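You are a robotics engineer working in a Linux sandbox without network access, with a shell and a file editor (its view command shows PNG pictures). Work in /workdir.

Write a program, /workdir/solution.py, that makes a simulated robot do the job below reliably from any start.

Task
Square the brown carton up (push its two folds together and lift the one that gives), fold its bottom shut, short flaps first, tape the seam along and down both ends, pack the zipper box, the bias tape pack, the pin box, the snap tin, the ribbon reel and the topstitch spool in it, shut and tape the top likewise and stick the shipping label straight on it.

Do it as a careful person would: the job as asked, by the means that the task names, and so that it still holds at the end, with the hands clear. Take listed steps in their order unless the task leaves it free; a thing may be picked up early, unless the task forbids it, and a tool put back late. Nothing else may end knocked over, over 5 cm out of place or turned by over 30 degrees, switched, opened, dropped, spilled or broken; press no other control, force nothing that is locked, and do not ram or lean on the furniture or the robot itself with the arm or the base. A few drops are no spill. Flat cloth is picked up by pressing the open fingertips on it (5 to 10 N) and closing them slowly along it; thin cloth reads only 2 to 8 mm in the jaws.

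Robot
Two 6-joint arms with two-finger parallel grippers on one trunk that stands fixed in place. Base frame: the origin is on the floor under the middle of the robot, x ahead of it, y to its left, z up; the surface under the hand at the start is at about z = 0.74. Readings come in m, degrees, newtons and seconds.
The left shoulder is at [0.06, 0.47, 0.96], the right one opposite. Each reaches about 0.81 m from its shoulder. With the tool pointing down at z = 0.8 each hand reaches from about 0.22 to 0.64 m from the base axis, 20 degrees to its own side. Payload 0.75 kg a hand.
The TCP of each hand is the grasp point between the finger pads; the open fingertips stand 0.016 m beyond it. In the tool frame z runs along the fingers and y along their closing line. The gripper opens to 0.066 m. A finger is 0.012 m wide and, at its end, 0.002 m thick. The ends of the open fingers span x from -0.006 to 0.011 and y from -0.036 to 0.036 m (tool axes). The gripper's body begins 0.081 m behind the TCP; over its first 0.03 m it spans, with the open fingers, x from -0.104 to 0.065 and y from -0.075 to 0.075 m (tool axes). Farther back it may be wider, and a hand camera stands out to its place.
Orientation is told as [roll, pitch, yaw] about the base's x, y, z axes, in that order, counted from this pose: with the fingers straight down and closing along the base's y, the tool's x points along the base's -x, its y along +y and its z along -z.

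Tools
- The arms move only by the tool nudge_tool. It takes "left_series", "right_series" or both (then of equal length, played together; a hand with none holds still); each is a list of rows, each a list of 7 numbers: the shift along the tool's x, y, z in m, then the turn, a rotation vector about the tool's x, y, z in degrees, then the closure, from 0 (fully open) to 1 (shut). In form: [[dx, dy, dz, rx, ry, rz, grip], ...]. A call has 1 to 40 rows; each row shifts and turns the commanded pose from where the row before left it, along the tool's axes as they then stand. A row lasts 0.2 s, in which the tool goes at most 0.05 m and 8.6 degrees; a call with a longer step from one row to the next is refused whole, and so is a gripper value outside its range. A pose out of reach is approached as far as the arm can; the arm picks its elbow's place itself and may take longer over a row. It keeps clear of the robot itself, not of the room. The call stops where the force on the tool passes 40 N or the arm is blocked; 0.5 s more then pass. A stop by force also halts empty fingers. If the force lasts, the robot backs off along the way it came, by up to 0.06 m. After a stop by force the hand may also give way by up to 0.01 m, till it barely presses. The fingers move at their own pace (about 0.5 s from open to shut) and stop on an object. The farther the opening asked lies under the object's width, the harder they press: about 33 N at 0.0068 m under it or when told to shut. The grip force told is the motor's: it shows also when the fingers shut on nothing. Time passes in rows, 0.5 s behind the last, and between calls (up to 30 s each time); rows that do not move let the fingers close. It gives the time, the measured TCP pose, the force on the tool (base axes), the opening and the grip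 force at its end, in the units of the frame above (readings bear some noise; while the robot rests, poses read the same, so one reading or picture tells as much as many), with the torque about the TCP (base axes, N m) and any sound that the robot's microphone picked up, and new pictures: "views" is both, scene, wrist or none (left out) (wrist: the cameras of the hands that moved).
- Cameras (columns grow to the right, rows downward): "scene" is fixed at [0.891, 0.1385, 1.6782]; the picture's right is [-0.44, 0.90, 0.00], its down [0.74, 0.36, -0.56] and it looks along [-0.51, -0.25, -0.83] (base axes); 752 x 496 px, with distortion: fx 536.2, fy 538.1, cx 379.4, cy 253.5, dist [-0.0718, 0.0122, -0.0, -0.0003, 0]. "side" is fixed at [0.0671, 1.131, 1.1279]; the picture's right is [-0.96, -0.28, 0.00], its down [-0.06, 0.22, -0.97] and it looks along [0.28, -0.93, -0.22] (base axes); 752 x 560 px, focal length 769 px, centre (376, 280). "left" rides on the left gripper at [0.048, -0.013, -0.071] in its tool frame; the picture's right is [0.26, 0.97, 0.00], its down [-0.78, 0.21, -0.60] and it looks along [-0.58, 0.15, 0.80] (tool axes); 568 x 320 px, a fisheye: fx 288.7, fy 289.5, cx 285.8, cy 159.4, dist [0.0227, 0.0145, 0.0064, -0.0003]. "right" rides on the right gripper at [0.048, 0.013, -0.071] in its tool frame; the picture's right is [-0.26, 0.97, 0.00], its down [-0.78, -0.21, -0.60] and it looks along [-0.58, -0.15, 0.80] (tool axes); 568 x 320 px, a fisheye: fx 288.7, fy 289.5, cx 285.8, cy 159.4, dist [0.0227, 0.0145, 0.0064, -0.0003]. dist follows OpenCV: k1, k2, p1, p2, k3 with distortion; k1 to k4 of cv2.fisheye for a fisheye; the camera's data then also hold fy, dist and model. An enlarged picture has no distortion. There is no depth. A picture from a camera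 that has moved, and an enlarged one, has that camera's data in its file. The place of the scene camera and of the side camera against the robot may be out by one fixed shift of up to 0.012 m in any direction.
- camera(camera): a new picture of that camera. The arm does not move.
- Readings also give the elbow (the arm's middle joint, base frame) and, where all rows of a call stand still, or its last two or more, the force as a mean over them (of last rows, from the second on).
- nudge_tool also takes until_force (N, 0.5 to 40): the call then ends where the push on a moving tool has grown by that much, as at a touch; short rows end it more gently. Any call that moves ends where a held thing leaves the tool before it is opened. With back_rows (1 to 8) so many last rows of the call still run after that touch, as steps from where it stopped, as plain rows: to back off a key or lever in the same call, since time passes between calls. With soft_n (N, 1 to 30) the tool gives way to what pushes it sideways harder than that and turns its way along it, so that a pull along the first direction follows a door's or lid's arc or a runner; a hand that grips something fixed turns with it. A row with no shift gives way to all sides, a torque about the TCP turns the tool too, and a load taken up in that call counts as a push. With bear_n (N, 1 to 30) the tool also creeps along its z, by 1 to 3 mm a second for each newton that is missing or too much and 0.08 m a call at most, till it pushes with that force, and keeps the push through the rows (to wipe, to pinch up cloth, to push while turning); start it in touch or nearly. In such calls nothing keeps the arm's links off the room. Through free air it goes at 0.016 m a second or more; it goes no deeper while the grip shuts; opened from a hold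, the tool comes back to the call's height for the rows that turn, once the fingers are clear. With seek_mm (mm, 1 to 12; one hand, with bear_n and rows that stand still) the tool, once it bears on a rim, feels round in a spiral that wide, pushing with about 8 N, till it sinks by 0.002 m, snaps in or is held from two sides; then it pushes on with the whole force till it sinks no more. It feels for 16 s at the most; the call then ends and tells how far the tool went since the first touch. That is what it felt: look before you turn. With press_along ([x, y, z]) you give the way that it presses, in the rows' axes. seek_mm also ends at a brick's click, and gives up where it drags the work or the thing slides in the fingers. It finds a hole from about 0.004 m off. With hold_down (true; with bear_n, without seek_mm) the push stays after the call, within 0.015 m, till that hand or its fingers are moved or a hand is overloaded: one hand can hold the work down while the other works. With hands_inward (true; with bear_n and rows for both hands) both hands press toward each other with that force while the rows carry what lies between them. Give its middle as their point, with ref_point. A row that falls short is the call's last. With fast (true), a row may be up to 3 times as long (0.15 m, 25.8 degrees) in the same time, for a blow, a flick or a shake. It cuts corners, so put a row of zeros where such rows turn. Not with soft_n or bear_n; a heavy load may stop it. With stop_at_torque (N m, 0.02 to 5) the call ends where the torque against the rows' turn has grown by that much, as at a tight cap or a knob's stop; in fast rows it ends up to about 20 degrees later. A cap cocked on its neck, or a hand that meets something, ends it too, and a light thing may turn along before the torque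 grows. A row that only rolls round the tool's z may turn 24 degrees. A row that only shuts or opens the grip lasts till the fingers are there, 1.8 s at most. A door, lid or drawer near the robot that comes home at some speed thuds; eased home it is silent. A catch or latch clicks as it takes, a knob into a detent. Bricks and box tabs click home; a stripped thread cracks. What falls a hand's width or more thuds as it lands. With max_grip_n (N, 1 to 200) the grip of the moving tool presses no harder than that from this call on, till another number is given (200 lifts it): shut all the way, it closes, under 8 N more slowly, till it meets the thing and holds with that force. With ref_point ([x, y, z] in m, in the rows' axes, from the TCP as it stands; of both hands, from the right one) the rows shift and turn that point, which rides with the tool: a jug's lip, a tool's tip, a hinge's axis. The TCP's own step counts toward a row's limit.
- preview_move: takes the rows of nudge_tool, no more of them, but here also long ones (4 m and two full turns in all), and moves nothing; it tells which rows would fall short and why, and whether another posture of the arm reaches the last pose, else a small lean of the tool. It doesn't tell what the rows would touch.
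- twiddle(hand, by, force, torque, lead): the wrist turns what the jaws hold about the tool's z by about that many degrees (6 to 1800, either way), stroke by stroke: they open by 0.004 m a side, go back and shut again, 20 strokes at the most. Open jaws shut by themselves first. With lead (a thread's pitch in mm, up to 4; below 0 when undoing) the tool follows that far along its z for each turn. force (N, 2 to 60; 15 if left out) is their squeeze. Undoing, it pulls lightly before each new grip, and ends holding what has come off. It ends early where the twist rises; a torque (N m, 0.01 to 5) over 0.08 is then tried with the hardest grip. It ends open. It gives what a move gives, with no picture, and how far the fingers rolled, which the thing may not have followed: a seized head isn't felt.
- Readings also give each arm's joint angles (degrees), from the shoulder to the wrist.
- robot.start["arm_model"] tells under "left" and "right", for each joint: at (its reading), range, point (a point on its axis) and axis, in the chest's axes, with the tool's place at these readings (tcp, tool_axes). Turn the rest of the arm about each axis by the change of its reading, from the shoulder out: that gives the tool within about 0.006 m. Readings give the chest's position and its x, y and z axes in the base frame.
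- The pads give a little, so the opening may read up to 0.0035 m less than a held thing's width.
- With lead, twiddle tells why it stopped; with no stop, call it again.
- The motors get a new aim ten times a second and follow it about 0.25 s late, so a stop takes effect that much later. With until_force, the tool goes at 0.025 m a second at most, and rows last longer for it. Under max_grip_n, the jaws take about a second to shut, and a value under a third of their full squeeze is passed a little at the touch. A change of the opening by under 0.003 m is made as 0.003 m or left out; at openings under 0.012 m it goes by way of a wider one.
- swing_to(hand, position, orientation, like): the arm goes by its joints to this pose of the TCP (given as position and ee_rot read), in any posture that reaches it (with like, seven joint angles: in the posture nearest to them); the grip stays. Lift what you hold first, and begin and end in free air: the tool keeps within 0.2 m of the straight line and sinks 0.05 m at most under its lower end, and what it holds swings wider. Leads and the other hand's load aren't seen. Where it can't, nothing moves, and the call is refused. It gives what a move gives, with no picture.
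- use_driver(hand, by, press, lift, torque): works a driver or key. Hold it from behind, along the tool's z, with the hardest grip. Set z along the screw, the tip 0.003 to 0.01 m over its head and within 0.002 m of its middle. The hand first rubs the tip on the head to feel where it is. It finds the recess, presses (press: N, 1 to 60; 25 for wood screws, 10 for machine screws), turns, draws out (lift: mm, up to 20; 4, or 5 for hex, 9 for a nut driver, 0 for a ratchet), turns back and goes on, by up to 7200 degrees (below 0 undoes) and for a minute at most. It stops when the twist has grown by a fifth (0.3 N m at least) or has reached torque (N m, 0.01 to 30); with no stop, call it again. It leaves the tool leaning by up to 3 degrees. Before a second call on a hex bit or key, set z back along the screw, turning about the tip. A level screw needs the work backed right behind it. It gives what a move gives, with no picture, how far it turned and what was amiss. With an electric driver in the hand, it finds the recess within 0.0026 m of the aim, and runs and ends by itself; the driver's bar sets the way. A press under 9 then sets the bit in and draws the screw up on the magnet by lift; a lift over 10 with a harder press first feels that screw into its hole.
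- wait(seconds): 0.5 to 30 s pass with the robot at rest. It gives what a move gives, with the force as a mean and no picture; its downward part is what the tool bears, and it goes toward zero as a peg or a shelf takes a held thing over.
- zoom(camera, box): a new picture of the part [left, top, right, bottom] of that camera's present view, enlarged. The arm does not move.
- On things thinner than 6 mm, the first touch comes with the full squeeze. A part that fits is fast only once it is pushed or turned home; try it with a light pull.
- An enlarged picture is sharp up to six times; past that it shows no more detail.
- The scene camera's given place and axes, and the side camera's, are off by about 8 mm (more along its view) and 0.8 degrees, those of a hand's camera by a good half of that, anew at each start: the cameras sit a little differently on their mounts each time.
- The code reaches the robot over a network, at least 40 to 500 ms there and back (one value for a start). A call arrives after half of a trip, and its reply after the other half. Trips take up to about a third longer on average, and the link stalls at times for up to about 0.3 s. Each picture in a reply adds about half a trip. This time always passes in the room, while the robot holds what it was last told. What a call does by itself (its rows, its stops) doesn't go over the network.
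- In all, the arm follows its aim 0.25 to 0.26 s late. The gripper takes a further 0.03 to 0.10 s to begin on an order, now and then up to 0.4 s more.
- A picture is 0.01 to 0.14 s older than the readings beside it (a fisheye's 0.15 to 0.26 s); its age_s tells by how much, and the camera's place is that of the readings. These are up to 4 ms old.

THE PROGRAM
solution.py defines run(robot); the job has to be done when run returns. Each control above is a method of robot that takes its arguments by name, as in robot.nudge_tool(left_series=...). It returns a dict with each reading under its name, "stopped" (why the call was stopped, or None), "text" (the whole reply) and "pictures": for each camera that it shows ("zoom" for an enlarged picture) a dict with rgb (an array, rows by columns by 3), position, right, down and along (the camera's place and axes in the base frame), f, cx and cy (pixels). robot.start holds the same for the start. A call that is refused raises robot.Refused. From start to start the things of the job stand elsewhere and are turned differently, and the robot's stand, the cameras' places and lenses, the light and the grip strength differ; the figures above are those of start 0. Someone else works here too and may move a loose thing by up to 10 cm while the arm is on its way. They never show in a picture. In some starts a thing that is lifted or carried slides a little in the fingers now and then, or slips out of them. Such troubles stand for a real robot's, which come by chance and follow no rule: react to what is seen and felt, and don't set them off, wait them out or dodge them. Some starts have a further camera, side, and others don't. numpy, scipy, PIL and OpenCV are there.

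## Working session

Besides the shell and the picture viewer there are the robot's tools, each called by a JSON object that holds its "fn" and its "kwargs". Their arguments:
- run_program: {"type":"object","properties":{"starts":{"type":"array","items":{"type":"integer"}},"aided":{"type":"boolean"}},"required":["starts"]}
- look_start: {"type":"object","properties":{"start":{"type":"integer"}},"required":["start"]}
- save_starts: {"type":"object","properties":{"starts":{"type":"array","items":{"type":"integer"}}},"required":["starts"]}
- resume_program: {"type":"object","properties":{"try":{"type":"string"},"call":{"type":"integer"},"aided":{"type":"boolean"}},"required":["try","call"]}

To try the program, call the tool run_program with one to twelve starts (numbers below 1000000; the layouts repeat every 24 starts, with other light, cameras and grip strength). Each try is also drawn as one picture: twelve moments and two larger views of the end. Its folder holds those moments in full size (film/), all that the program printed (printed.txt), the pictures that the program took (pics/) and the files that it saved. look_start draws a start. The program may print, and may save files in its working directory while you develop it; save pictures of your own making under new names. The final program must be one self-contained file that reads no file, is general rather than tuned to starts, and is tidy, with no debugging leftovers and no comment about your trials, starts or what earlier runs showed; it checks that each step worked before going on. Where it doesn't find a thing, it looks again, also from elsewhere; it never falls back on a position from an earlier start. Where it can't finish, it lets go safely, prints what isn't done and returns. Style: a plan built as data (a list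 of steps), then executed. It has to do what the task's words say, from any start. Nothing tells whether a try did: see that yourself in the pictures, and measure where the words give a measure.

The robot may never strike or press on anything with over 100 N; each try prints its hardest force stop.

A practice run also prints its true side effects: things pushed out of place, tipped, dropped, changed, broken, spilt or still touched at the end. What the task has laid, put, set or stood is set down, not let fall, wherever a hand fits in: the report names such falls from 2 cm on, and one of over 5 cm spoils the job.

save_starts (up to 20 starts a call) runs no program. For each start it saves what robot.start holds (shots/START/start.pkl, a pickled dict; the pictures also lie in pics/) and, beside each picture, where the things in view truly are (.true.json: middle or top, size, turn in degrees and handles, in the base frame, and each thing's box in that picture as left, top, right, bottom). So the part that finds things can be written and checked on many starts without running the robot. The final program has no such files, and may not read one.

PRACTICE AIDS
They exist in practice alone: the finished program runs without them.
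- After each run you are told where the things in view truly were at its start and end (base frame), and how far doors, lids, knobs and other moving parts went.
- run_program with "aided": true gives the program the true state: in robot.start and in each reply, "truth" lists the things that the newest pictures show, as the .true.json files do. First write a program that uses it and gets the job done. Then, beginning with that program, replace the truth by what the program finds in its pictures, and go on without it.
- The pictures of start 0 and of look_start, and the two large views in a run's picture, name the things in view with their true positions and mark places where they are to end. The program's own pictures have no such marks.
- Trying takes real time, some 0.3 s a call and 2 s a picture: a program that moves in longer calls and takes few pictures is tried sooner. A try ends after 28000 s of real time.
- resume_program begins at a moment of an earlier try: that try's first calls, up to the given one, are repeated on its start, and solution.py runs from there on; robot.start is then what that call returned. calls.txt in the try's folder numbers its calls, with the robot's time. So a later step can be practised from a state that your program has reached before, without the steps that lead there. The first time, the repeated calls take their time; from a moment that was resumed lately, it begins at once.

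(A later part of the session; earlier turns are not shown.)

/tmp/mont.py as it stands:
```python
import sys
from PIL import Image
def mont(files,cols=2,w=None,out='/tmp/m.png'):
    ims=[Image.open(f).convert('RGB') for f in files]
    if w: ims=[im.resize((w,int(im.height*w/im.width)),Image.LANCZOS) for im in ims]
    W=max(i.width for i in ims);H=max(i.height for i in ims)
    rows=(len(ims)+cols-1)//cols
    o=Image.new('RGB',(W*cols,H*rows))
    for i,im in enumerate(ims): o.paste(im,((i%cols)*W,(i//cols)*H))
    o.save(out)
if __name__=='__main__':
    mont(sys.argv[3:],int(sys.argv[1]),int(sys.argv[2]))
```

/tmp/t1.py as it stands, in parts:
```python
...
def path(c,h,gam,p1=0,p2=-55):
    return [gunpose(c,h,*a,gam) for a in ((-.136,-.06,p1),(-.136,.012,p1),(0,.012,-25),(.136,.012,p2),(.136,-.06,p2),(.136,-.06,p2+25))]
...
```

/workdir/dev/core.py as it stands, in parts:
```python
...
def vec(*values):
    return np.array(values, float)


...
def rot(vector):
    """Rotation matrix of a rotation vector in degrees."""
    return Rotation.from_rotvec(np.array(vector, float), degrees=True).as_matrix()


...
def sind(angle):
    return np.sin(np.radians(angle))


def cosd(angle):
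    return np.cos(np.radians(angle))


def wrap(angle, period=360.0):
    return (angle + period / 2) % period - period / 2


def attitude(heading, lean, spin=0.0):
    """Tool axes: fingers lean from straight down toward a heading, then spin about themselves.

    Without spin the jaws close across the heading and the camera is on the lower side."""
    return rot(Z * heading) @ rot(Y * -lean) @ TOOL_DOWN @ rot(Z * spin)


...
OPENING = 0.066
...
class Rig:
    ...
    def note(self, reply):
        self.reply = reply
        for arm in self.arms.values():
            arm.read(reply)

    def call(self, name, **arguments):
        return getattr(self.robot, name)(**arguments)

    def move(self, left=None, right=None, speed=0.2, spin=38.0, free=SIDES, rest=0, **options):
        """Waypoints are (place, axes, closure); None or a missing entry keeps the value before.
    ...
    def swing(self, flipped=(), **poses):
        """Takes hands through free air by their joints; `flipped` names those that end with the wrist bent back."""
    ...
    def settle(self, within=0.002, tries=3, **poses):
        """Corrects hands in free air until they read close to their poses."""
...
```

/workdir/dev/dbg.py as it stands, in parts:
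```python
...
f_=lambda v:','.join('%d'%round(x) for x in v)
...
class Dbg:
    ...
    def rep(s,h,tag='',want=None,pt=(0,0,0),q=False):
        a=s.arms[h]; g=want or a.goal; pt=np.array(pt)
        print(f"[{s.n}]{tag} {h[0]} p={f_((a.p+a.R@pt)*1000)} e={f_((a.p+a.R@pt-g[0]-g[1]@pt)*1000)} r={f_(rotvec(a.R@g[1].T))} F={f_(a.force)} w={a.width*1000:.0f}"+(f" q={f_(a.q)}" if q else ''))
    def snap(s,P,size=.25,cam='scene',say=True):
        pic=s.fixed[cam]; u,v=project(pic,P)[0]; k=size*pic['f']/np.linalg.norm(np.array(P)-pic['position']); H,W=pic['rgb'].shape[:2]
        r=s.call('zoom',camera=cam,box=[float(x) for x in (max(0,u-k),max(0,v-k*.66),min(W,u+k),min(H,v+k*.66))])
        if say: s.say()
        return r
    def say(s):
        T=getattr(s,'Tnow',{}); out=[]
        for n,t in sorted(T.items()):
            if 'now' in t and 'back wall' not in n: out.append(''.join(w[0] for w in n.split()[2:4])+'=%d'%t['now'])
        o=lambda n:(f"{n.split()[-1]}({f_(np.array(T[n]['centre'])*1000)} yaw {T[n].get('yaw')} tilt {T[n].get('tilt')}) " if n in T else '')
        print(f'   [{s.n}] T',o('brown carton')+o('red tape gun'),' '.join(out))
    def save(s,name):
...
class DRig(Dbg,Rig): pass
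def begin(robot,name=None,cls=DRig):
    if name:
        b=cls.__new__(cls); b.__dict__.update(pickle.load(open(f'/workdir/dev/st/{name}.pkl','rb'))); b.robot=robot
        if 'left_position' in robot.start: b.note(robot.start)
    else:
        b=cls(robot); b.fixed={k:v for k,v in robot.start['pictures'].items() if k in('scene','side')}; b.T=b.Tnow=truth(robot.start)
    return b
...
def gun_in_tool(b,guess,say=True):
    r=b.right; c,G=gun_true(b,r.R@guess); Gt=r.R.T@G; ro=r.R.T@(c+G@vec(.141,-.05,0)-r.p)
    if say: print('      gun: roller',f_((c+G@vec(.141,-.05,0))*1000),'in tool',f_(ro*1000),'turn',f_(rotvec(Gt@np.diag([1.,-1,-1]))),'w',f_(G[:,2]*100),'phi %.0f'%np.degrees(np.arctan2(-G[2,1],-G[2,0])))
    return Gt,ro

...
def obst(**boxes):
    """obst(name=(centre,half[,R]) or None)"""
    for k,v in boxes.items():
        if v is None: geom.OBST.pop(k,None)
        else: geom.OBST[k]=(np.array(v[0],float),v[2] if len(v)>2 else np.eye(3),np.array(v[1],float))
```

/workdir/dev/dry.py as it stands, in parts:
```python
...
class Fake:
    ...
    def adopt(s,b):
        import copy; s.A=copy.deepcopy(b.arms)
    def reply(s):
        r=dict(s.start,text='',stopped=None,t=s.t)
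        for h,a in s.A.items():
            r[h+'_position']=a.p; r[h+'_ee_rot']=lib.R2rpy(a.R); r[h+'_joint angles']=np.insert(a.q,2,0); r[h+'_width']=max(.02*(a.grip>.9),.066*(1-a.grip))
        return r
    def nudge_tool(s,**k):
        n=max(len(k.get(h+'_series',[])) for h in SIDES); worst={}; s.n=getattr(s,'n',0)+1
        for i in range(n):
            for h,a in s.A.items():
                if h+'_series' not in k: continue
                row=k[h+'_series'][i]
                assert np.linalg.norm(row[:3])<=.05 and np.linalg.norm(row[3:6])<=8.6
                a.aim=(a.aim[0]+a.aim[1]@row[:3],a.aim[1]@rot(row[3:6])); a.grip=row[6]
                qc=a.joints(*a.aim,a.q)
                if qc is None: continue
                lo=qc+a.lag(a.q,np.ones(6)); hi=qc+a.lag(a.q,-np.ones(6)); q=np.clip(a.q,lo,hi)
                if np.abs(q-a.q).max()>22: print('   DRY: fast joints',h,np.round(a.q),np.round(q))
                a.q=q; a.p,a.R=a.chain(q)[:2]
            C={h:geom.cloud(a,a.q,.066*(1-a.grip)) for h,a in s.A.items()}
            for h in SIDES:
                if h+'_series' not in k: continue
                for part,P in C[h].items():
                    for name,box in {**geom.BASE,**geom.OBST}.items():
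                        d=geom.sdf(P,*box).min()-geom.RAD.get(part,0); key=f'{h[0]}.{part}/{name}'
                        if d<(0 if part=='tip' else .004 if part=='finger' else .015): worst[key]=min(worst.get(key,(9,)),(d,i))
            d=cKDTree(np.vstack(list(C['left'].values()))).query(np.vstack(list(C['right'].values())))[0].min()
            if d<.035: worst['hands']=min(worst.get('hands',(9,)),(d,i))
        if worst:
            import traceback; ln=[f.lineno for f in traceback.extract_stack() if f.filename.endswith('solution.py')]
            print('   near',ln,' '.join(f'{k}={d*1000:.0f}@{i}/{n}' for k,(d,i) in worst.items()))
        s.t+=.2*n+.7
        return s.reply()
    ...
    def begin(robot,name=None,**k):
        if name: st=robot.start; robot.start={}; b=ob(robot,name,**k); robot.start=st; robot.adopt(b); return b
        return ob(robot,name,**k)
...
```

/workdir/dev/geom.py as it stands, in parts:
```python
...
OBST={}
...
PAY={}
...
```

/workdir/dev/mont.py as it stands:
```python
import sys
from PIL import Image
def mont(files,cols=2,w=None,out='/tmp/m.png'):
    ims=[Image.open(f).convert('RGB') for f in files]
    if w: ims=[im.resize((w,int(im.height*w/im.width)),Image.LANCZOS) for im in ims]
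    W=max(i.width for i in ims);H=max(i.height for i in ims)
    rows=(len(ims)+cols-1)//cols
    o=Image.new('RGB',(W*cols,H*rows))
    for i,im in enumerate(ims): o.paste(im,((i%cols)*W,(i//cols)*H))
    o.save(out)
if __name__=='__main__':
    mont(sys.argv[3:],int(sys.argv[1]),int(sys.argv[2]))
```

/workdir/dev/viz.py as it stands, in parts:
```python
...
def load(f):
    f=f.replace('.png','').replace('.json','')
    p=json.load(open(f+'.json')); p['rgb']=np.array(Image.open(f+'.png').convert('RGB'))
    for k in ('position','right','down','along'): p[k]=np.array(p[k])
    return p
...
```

```bash
cd /workdir/runs/058_start23; head -32 printed.txt | cut -c1-170; ls pics/*.png | head -12; python3 /workdir/dev/mont.py 3 480 $(ls pics/*.png | sed -n '2,10p')
```

```text
[189]in l p=475,-94,904 e=0,0,0 r=0,0,0 F=1,-3,4 w=0
[189] r p=381,-187,906 e=0,0,0 r=0,0,0 F=0,1,2 w=0
[190]90 l p=530,-41,851 e=-2,-4,12 r=-1,0,0 F=-1,-3,6 w=0
[190] r p=329,-242,842 e=2,0,3 r=1,0,0 F=1,2,6 w=0
   [191] T carton(489,-81,792 yaw -45.0 tilt 90)  bb=90 bt=-95 fb=90 ft=-92 lt=-1 rt=0
   [193] T carton(491,-80,792 yaw -45.0 tilt 90)  bt=-49 ft=-48 lt=-1 lw=87 rt=0 rw=87
SAVED spread at call 193
   NOTE 195 right hand out of reach, approached as far as the arm can: row 6 (row 6: the arm can't take that pose from this posture; short by 0.008 m and 2.0 degrees)
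   NOTE 196 right hand out of reach, approached as far as the arm can: row 1 (row 1: the arm can't take that pose from this posture; short by 0.015 m and 1.0 degrees)
[197]pinch r p=288,-252,929 e=2,0,1 r=0,0,0 F=0,-2,1 w=0
   NOTE 198 right hand out of reach, approached as far as the arm can: row 1 (row 1: the arm can't take that pose from this posture; short by 0.009 m and 0.0 degrees)
   [202] T carton(491,-80,792 yaw -45.0 tilt 90)  bb=90 bt=-49 lt=-1 lw=87 rt=0 rw=87
[207]ribbon reel l p=467,267,767 e=0,0,-2 r=0,0,0 F=1,-1,11 w=53
   STOP 210 stopped in row 4 (left hand): the force on the tool passed its limit at 45 N (the readings are from after the stop); the commanded pose is now the measured on
[210]put l p=352,3,842 e=0,0,0 r=0,0,0 F=-3,3,3 w=53
   [214] T carton(502,-90,792 yaw -44.0 tilt 90)  bt=-49 ft=-47 lt=1 lw=87 rt=0 rw=87
   STOP 216 stopped in row 5 (right hand): the force on the tool passed its limit at 45 N (the readings are from after the stop); the commanded pose is now the measured o
   STOP 218 stopped in row 5 (right hand): the force on the tool passed its limit at 44 N (the readings are from after the stop); the commanded pose is now the measured o
[219]ribbon reel r p=369,21,871 e=1,0,1 r=0,0,-1 F=0,-1,-1 w=34
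[223]put r p=464,-108,774 e=1,1,1 r=1,0,0 F=-3,-2,1 w=0
   [228] T carton(526,-74,792 yaw -41.0 tilt 90)  bb=90 bt=-49 ft=-47 lt=0 lw=87 rt=0
   in carton -179,34,14 176.0 0
[232]bias tape pack l p=472,163,759 e=-1,1,-3 r=0,0,0 F=-3,2,3 w=49
[235]put l p=339,12,783 e=4,-8,21 r=-2,-1,0 F=-7,10,20 w=48
   [239] T carton(526,-74,792 yaw -41.0 tilt 90)  bb=90 bt=-49 ft=-47 lt=0 lw=87 rt=0
[244]bias tape pack r p=354,38,786 e=8,1,1 r=1,-1,0 F=-1,-2,21 w=42
[248]put r p=442,-127,769 e=0,-1,-1 r=0,0,0 F=0,0,1 w=0
   [253] T carton(526,-74,792 yaw -41.0 tilt 90)  bb=90 bt=-49 ft=-47 lt=0 lw=87 rt=0
   in carton -201,18,27 46.0 65
[257]pin box l p=558,335,762 e=-2,0,-3 r=0,0,0 F=1,0,5 w=45
[260]put l p=336,16,783 e=1,-4,19 r=-1,-1,0 F=-9,14,29 w=43
   [264] T carton(528,-75,792 yaw -41.0 tilt 90)  bb=90 bt=-49 ft=-47 lt=0 lw=87 rt=0
pics/237_zoom.png
pics/242_zoom.png
pics/244_zoom.png
pics/254_zoom.png
pics/257_left.png
pics/267_zoom.png
pics/270_right.png
pics/278_right.png
pics/282_right.png
pics/284_left.png
pics/294_zoom.png
pics/297_right.png
```

View /tmp/m.png

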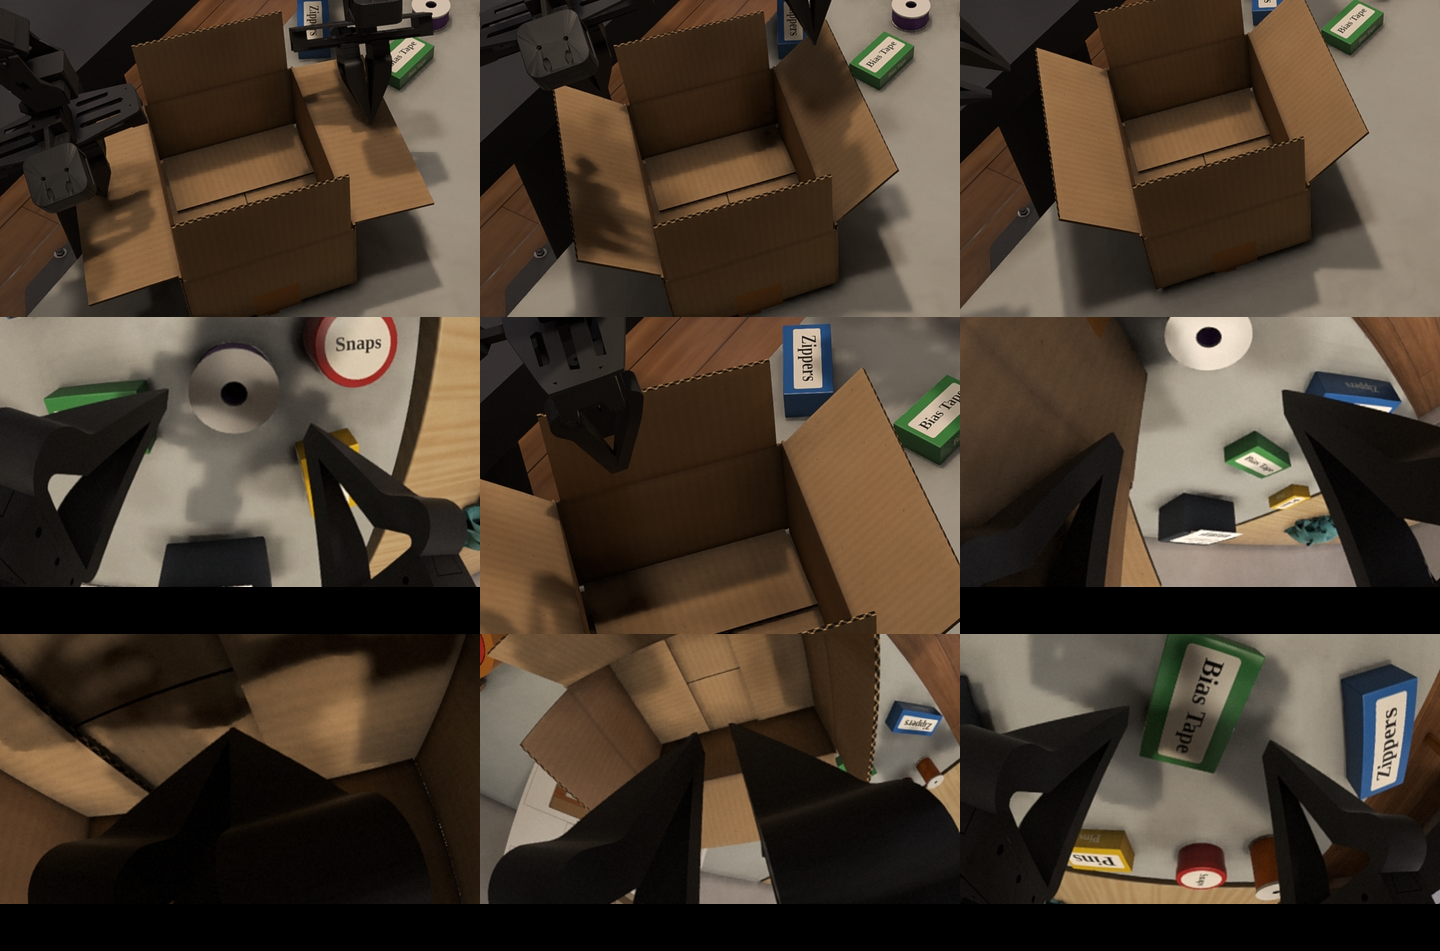

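```bash
cd /workdir; cp solution.py dev/x_pack.py
cat > dev/job.py <<'E'
from core import *

# ---------------------------------------------------------------- the things of the job

TABLE = 0.74
TIP = vec(0, 0, 0.016)
HALF_LENGTH, HALF_WIDTH, FLAP = 0.122, 0.087, 0.083
BOTTOM_UP, UPRIGHT = 0.185, 0.101
BENCH, BENCH_YAW = vec(0.435, -0.15, TABLE), -47.0

SIZES = {'zipper box': (0.095, 0.044, 0.028), 'bias tape pack': (0.08, 0.05, 0.022),
         'pin box': (0.072, 0.046, 0.024), 'snap tin': (0.054, 0.054, 0.03),
         'ribbon reel': (0.052, 0.052, 0.028), 'topstitch spool': (0.039, 0.039, 0.056)}
ITEM_GRIP, FULL_GRIP = 12, 200

# Where each item stands in the carton, the hand's lean there and how far off its middle it is held.
SLOTS = {'ribbon reel': (vec(0, 0.047, 0.004), 22, 0), 'bias tape pack': (vec(-0.03, -0.026, 0.008), 5, 0.02),
         'pin box': (vec(0.03, -0.026, 0.008), 5, 0.02), 'zipper box': (vec(0, -0.028, 0.031), 6, 0.018),
         'topstitch spool': (vec(0, 0.047, 0.032), 18, 0), 'snap tin': (vec(0, -0.022, 0.059), 6, 0)}

GUN_GRIP, GUN_ROLLER, GUN_NOSE = vec(-0.05, -0.017, -0.005), vec(0.141, -0.05, 0), vec(0.153, -0.05, -0.029)
GUN_TO_TOOL = np.diag([1.0, -1.0, -1.0])
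GUN_UPRIGHT = rot(Z * -90) @ rot(Y * 90)
GUN_BEARING, GUN_REACH = -8.0, 0.47


def at(place, R, point, grip=None):
    """The waypoint that brings a point of the tool to a place."""
    return place - R @ point, R, grip


def closure(width):
    return float(np.clip(1 - width / OPENING, 0, 1))


def together(poses):
    return {side: [pose[side] for pose in poses] for side in poses[0]}


class Frame:
    """A place and a turn about the vertical."""

    def __init__(self, origin, yaw):
        self.origin, self.yaw, self.R = np.array(origin, float), yaw, rot(Z * yaw)

    def __call__(self, x, y, z):
        return self.origin + self.R @ vec(x, y, z)

    def local(self, point):
        return self.R.T @ (point - self.origin)

    def toward(self, other, share):
        return Frame(self.origin + (other.origin - self.origin) * share, self.yaw + (other.yaw - self.yaw) * share)


class Job:
    def __init__(self, rig, eyes):
        self.rig, self.eyes = rig, eyes
        self.left, self.right = rig.left, rig.right
        self.carton, self.rim = None, None
        self.roller = GUN_TO_TOOL.T @ (GUN_ROLLER - GUN_GRIP)

    def flap_point(self, across, side, angle, radius, along=0.0, off=0.0):
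        """A point on a flap that is folded inward by an angle, `off` beyond its middle plane."""
        half, rim = (HALF_WIDTH, self.rim) if across else (HALF_LENGTH, self.rim - 0.004)
        out = side * (half - radius * sind(angle) - off * cosd(angle))
        height = rim + 0.002 + radius * cosd(angle) - off * sind(angle)
        return self.carton(along, out, height) if across else self.carton(out, along, height)

    # ------------------------------------------------------------ packing

    def hand_over_spot(self):
        wall = self.carton(-HALF_LENGTH - 0.105, 0, 0)
        return wall + self.carton.R @ Y * (0.335 - wall[0]) / self.carton.R[0, 1]

    def pick(self, side, name, item, heading, lean, offset=0.0):
        """Takes an item from the table. Returns how high it is held above its foot."""
        arm, (_, width, height) = self.rig.arms[side], SIZES[name]
        held = min(height + 0.002, 0.85 * height + 0.006)
        R = attitude(heading, lean)
        place = item.origin + rot(Z * heading) @ X * offset + Z * held
        near = place - R[:, 2] * 0.05
        self.rig.move(**{side: [(vec(near[0], near[1], max(0.9, arm.p[2] - 0.04)), R, 0), (near, R)]})
        self.rig.move(**{side: (place, R)}, speed=0.1)
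        self.rig.move(**{side: (None, None, 1)}, rest=4, free=(), max_grip_n=ITEM_GRIP)
        self.rig.move(**{side: (place + Z * 0.07, R)}, free=())
        return held

    def put(self, side, place, R, above):
        arm = self.rig.arms[side]
        over = vec(place[0], place[1], above)
        self.rig.move(**{side: [(over, R), (place + Z * 0.02, R)]}, speed=0.15)
        self.rig.move(**{side: (place - Z * 0.002, R)}, speed=0.06, free=())
        self.rig.move(**{side: (None, None, closure(arm.width + 0.012))}, rest=2, free=())
        self.rig.move(**{side: (over, R)}, speed=0.15)

    def pack(self, name):
        slot, lean, offset = SLOTS[name]
        spot, heading = self.hand_over_spot(), self.carton.yaw + 90
        item = self.eyes.item(name)
        length, width, _ = SIZES[name]
        bearing = np.degrees(np.arctan2(*(item.origin - self.left.shoulder)[1::-1]))
        held = self.pick('left', name, item, bearing if length == width else wrap(item.yaw, 180), 0)
        self.put('left', spot + Z * held, attitude(heading, 0), 0.9)
        self.rig.move(left=(vec(0.34, 0.28, 0.98), attitude(-30, 0)))
        item = self.eyes.item(name, spot)
        over = (spot + vec(-0.015, -0.03, 0.24), attitude(heading, max(lean, 16)))
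        self.rig.move(right=over)
        held = self.pick('right', name, item, heading, max(lean, 9), offset)
        self.rig.move(right=over, free=())
        self.put('right', self.carton(*(slot + vec(0, offset, held))), attitude(heading, lean), 0.98)
        self.carton = self.eyes.carton(self.carton, self.rim)

    # ------------------------------------------------------------ flaps

    def fold_short_flaps(self):
        def poses(angle, lift=0.0):
            lean = np.interp(angle, (0, 90, 120), (38, 28, 18))
            R = {'left': self.carton.R @ attitude(0, lean, -90),
                 'right': self.carton.R @ rot(Y * (lean - 12)) @ attitude(90, 20)}
            return {side: at(self.flap_point(False, end, angle, 0.055) + Z * lift, R[side], TIP, 1)
                    for side, end in (('left', -1), ('right', 1))}

        self.rig.swing(**poses(-35, 0.07))
        self.rig.move(**poses(-35))
        self.rig.move(**together([poses(angle) for angle in (-10, 20, 45, 70, 90, 115)]), speed=0.1, free=())
        self.rig.move(**together([poses(angle) for angle in (90, 65, 40)] + [poses(30, 0.05)]), speed=0.12)
        self.rig.move(left=(vec(0.34, 0.22, 1.03), attitude(-50, 20)))

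    def crease_short_flaps(self):
        """Squeezes each short flap against the inside of its wall, so that it stays down."""
        self.carton = self.eyes.carton(self.carton, self.rim)
        for end in (1, -1):
            def jaws(inside, height, width):
                place = self.carton(end * (0.12 - inside + width / 2), 0.012, self.rim + height)
                return at(place, self.carton.R @ attitude(90, 12), TIP, closure(width))

            self.rig.move(right=jaws(0.045, 0.075, OPENING))
            self.rig.move(right=jaws(0.045, -0.035, OPENING), speed=0.08, free=())
            self.rig.move(right=[jaws(width / 2 + 0.001, -0.035, width) for width in (0.05, 0.04, 0.03, 0.02, 0.012)],
                          speed=0.02, rest=3, free=(), max_grip_n=FULL_GRIP)
            self.rig.move(right=jaws(0.04, -0.035, OPENING), rest=2, free=())
            self.rig.move(right=jaws(0.04, 0.11, OPENING), speed=0.12)

    def fold_long_flaps(self, spread):
        """The right hand holds the near flap while the left folds the far one; the left then holds both down."""
        def far(angle, lead=0.004, lift=0.0):
            R = self.carton.R @ rot(X * np.interp(angle, (-40, 20), (-25, 0))) @ attitude(-13, 40)
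            return at(self.flap_point(True, 1, angle, 0.065, -0.03, lead) + Z * lift, R, TIP, 1)

        def near(angle, lead=0.004, lift=0.0):
            R = self.carton.R @ attitude(105, np.interp(angle, (-30, 90), (32, 45)), 90)
            return at(self.flap_point(True, -1, angle, 0.062, 0.035, lead) + Z * lift, R, TIP, 1)

        def hold(y, height, grip):
            return self.carton(-0.015, y, self.rim + height), self.carton.R @ attitude(90, 0, 90), grip

        def outside(angle, gap, lift=0.0):
            edge = self.flap_point(True, 1, angle, FLAP, -0.03)
            return at(edge + self.carton.R @ vec(0, gap - 0.002, lift - 0.022), far(angle)[1], TIP, 1)

        self.carton = self.eyes.carton(self.carton, self.rim)
        reach = HALF_WIDTH + FLAP * sind(spread)
        depth = FLAP * cosd(spread) - 0.008
        self.rig.swing(left=outside(-spread, 0.025, 0.07), right=hold(0.012 - reach, 0.125, 0))
        self.rig.move(left=outside(-spread, 0.025), right=hold(0.012 - reach, depth, 0), speed=0.1)
        self.rig.move(left=[outside(-spread * share, -0.008 * (share < 1)) for share in (1, 0.6, 0.3, 0)],
                      right=[hold(0.033 - HALF_WIDTH - FLAP * sind(spread * share) + 0.008 * (share < 1),
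                                  depth + (0.062 - depth) * (1 - share), 0) for share in (1, 0.6, 0.3, 0)],
                      speed=0.06, free=())
        self.rig.move(right=[hold(0.02 - HALF_WIDTH, 0.06, 0.5), hold(-HALF_WIDTH, 0.058, 1)], speed=0.04, rest=3, free=())
        self.eyes.peek('pinched')
        self.rig.move(left=[far(angle) for angle in (20, 40, 60, 75, 90)] + [far(90, 0.024)], speed=0.1, free=())
        self.rig.move(right=hold(-HALF_WIDTH, 0.058, 0.3), rest=2, free=())
        self.rig.move(right=hold(-HALF_WIDTH - 0.01, 0.125, 0.3))
        self.eyes.peek('far')
        self.rig.swing(right=near(-50, -0.03, 0.085))
        self.rig.move(right=near(-50, -0.03, 0.02))
        self.rig.move(right=[near(angle) for angle in (-30, 0, 20, 40, 60, 75, 90)] + [near(90, 0.016)],
                      speed=0.1, free=())
        self.carton = self.eyes.carton(self.carton, self.rim)
        R = far(90)[1]
        self.rig.move(left=[far(90, -0.004), at(self.carton(-0.04, 0, self.rim + 0.009), R, TIP, 0)],
                      speed=0.05, rest=2, free=())
        self.rig.move(left=at(self.carton(-0.04, 0, self.rim - 0.02), R, TIP, 0), speed=0.05, free=())
        self.rig.move(right=[near(angle, -0.004) for angle in (70, 40, 0)])
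        self.eyes.peek('held')

    # ------------------------------------------------------------ tape

    def gun_path(self):
        """From lying in its place to standing on its nose: turned toward the arm, then rolled up."""
        def nose_down(place, G):
            return vec(place[0], place[1], TABLE + (G @ (GUN_GRIP - GUN_NOSE))[2]), G @ GUN_TO_TOOL

        start, end = self.gun(*GUN_GRIP), self.right.shoulder + rot(Z * GUN_BEARING) @ X * GUN_REACH
        turn = 180 + GUN_BEARING - self.gun.yaw
        turning = [nose_down(start + (end - start) * share - Y * 0.05 * np.sin(np.pi * share),
                             rot(Z * (self.gun.yaw + share * turn)) @ rot(Y * min(3, 12 * share)))
                   for share in np.linspace(0, 1, 13)]
        rolling = [nose_down(end, rot(Z * (180 + GUN_BEARING)) @ rot(Y * pitch)) for pitch in np.linspace(3, 90, 12)]
        return turning, rolling

    def take_gun(self):
        self.gun = self.eyes.gun()
        place, R = self.gun(*GUN_GRIP), self.gun.R @ GUN_TO_TOOL
        self.rig.move(right=(self.right.p + vec(0.02, -0.1, 0.04),))
        self.rig.swing(right=(place + Z * 0.12, R, 0))
        self.rig.move(right=(place + Z * 0.06, R))
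        self.rig.move(right=(place, R), speed=0.08)
        self.rig.settle(right=(place, R))
        self.rig.move(right=(None, None, 1), rest=4, free=(), max_grip_n=FULL_GRIP)
        turning, rolling = self.gun_path()
        self.rig.move(right=turning[1:], speed=0.15, free=())
        self.right.weight, self.right.weight_at = 0.6, vec(0.07, -0.02, 0)
        self.rig.move(right=rolling[1:], speed=0.15, spin=35, free=())
        self.rig.move(right=(rolling[-1][0] + Z * (self.rim - 0.08),), speed=0.15, free=())

    def return_gun(self):
        turning, rolling = self.gun_path()
        place, R = rolling[-1]
        self.rig.move(right=[(vec(0.43, -0.25, TABLE + self.rim + 0.26),), (place + Z * (self.rim - 0.03), R),
                             (place + Z * 0.02, R)], speed=0.15, free=())
        self.rig.move(right=[(p + Z * 0.002, R) for p, R in rolling[::-1]], speed=0.15, spin=35, free=())
        self.right.weight = 0.0
        self.rig.move(right=turning[-2::-1], speed=0.15, free=())
        self.rig.move(right=(None, None, 0), rest=3, free=())
        self.rig.move(right=(self.right.goal[0] + Z * 0.12,))

    def roll(self, x, z, pitch, y=0.0):
        """The roller's middle at a place by the carton's top face, the gun pitched forward by an angle."""
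        G = self.carton.R @ rot(Y * pitch) @ GUN_UPRIGHT
        return at(self.carton(x, y, self.rim + 0.004 + z), G @ GUN_TO_TOOL, self.roller)

    def tape_seam(self):
        rig = self.rig
        rig.move(right=[self.roll(0.2, -0.04, 0, -0.08), self.roll(0.17, -0.05, 20), self.roll(0.16, -0.055, 45)],
                 speed=0.12, free=())
        self.roller = self.eyes.roller(self.roller)
        rig.move(right=[self.roll(0.113, -0.055, 45), self.roll(0.113, -0.005, 45)], speed=0.04, free=())
        self.eyes.peek('wall')
        rig.move(right=[self.roll(0.12, 0.002, 45), self.roll(0.115, 0.004, 40), self.roll(0.09, 0.002, 20),
                        self.roll(0.02, 0, -12)], speed=0.04, free=())
        self.eyes.peek('half')
        R = self.carton.R @ attitude(-53, 50)
        rig.move(left=[at(self.carton(-0.05, 0, self.rim + 0.045), self.left.goal[1], TIP, 0),
                       at(self.carton(-0.04, 0.06, self.rim + 0.045), R, TIP, 1)], speed=0.08)
        rig.move(left=at(self.carton(-0.02, 0.062, self.rim - 0.036), R, TIP, 1), speed=0.05, free=())
        rig.move(right=[self.roll(-0.05, -0.007, -25), self.roll(-0.1, -0.009, -42)], speed=0.04, free=())
        self.eyes.peek('end')
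        rig.move(right=[self.roll(-0.115, -0.009, -52), self.roll(-0.12, -0.013, -58), self.roll(-0.108, -0.025, -60),
                        self.roll(-0.104, -0.06, -60)], speed=0.03, free=())
        self.eyes.peek('leg')
        rig.move(right=[self.roll(-0.108, -0.06, -45), self.roll(-0.155, -0.055, -35), self.roll(-0.17, 0.1, -10)],
                 speed=0.08, free=())
        rig.move(left=[at(self.carton(-0.02, 0.07, self.rim + 0.06), R, TIP, 1), (vec(0.42, 0.25, 1.05), R)], speed=0.15)

    # ------------------------------------------------------------ label

    def stick_label(self):
        rig = self.rig
        label = self.eyes.label()
        R = attitude(label.yaw, 72, 90)
        edge = label(-0.057, 0, 0)
        rig.swing(left=(edge - R[:, 2] * 0.06 + Z * 0.05, R, 0.55))
        rig.move(left=(label(-0.085, 0, 0.008), R))
        rig.call('camera', camera='left')
        rig.move(left=(label(-0.055, 0, 0.003), R), speed=0.06)
        rig.call('camera', camera='left')
        rig.move(left=(None, None, 1), rest=4, free=(), max_grip_n=FULL_GRIP)
        self.eyes.peek('label', edge, 'left')
        for place in (label(-0.055, 0, 0.03), label(-0.045, 0, 0.07), label(-0.045, 0, 0.14)):
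            rig.move(left=(place, R), speed=0.05, free=())
            self.eyes.peek('peel', edge, 'left')
        self.carton = self.eyes.carton(self.carton, self.rim)
        R = self.carton.R @ attitude(0, 72, 90)
        rig.move(left=(self.carton(-0.055, 0.036, self.rim + 0.09), R), speed=0.12)
        self.eyes.peek('over', None, 'left')
E
cat > dev/harness.py <<'E'
"""dev loader: truth eyes, per-step pickles"""
import sys,os,pickle,traceback
sys.path.insert(0,'/workdir/dev')
from dbg import *
import dbg, job
from job import *
class Cheat:
    def __init__(s,rig): s.rig=rig; s.dry=hasattr(rig.robot,'adopt')
    def look(s,P,size=.3):
        if not s.dry: s.rig.snap(P,size,say=False)
    def item(s,name,near=None):
        if near is not None:
            if s.dry: return Frame(near,43)
            s.look(near,.2)
        t=s.rig.T[name]; p=vec(*t['centre'][:2],TABLE)
        if near is not None and np.linalg.norm(p-near)>.05: print('   not seen',name); p=near
        return Frame(p,t['yaw'])
    def carton(s,old,rim):
        if s.dry: return old
        s.look(old.origin+Z*rim); b=s.rig; b.say(); t=b.T['brown carton']; C=rot(Z*t['yaw'])
        f=Frame(np.array(t['centre'])*vec(1,1,0)+C@vec(0,.087 if t['centre'][2]>.85 else -.087,TABLE),t['yaw'])
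        print('   carton',f_(f.origin*1000),f.yaw,' '.join(n[:3]+'('+f_(f.local(np.array(t['centre']))*1000)+' t%d)'%t['tilt'] for n,t in b.Tnow.items() if n in SIZES and np.abs(f.local(np.array(t['centre']))).max()<.12))
        return f
    def gun(s):
        s.look(vec(.48,-.5,.77)); t=s.rig.T['red tape gun']; return Frame(vec(*t['centre'][:2],.769),t['yaw'])
    def label(s):
        t=s.rig.T['shipping label']; return Frame(t['centre'],t['yaw']+90)
    def roller(s,guess):
        if s.dry: return guess
        s.look(s.rig.right.p-Z*.1,.25); return gun_in_tool(s.rig,GUN_TO_TOOL)[1]
    def peek(s,tag,P=None,cam=None):
        if s.dry: return
        b=s.rig; b.rep('left',tag,None,TIP); j=b.job
        if b.right.weight: print('      roller',f_((j.carton.local(b.right.p+b.right.R@j.roller)-Z*(j.rim+.004))*1000),end=' ')
        b.rep('right','',None,j.roller if b.right.weight else TIP)
        b.snap(j.carton.origin+Z*j.rim if P is None else P,.2)
        if cam: b.call('camera',camera=cam)
        if 'shipping label' in b.Tnow and cam: print('     ',b.Tnow['shipping label'])
def drive(robot,steps,state=None,setup=None):
    if state and state.endswith('.pkl'):
        d=pickle.load(open('/workdir/runs/'+state,'rb')); b=DRig.__new__(DRig); b.__dict__.update(d['rig']); b.robot=robot
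        if hasattr(robot,'adopt'): robot.adopt(b)
        elif 'left_position' in robot.start: b.note(robot.start)
        j=Job(b,Cheat(b)); j.__dict__.update(d['job'])
    else:
        b=dbg.begin(robot,state); j=Job(b,Cheat(b))
    b.job=j
    if setup: setup(j)
    for k,(name,*args) in enumerate(steps):
        print(f'== {name} {args} call {b.n} t={b.reply.get("t",0):.0f}')
        if j.eyes.dry: scene(j,name)
        try: getattr(j,name)(*args)
        except Exception: traceback.print_exc(limit=-3,file=sys.stdout); return
        if not j.eyes.dry:
            pickle.dump(dict(rig={k:v for k,v in b.__dict__.items() if k not in('robot','reply','job')},job={k:v for k,v in j.__dict__.items() if k not in('rig','eyes','left','right')}),open(f's{b.n}.pkl','wb'))
    print('== end call',b.n)
def scene(j,name):
    geom.OBST.clear(); geom.PAY.clear(); f=j.carton
    if name in('tape_seam','return_gun'): geom.PAY['right']=(geom.GUN-GUN_GRIP)@GUN_TO_TOOL
    if f is None or j.rim is None: return
    h=j.rim/2
    if name in('pack','crease_short_flaps','fold_short_flaps'):
        obst(**{f'w{s}':(f(0,s*.087,h),(.12,.002,h),f.R) for s in(1,-1)})
    else: obst(box=(f(0,0,h),(.124,.089,h),f.R))
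    if name=='pack': obst(**{f'e{s}':(f(s*.122,0,.092),(.002,.083,.092),f.R) for s in(1,-1)})
    if name in('pack','crease_short_flaps','fold_short_flaps'):
        a=-49 if j.rim<.15 else 0
        obst(**{f'f{s}':(j.flap_point(True,s,a,.0415),(.12,.002,.0415),f.R@rot(X*s*a)) for s in(1,-1)})
E
cat > solution.py <<'E'
import sys
sys.path.insert(0,'/workdir/dev')
from harness import *
def setup(j):
    j.carton,j.rim=Frame(vec(.4325,-.142,TABLE),-45),UPRIGHT
    j.rig.move(left=(vec(.36,.2,1.0),),right=(j.right.p+Z*.04,)); j.rig.swing(right=(j.carton(0,-.04,.25),attitude(45,10,0)),left=(vec(.36,.24,.98),attitude(-30,0,0)))
def run(robot):
    drive(robot,[('pack',n) for n in SLOTS]+[('fold_short_flaps',),('crease_short_flaps',),('fold_long_flaps',49),('take_gun',),('tape_seam',),('return_gun',),('stick_label',)],'spread',setup)
E
sed -i "s/if f.filename.endswith('solution.py')/if f.filename.endswith(('solution.py','job.py'))/; s/print('   near',ln,/print('   near',ln[-2:],/" dev/dry.py; python3 dev/dry.py 23 | awk '/== fold_short/{p=1} p||!/near/||/=-|=[0-5]@/' | cut -c1-170
```

```text
== pack ['ribbon reel'] call 195 t=8
== pack ['bias tape pack'] call 214 t=42
Traceback (most recent call last):
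  File "/workdir/dev/job.py", line 83, in pick
  File "/workdir/dev/core.py", line 183, in move
    self.add_rows(rows, {side: self.arms[side].command(*between(starts[side], ends[side], step / count))
                               ~~~~~~~~~~~~~~~~~~~~~~~^^^^^^^^^^^^^^^^^^^^^^^^^^^^^^^^^^^^^^^^^^^^^^^^^^
  File "/workdir/dev/core.py", line 132, in command
    raise Setback(f'the {self.side} arm does not reach {np.round(p, 3)}, joints {q}')
core.Setback: the right arm does not reach [0.344 0.09  0.94 ], joints None
dry ok, t=63
```

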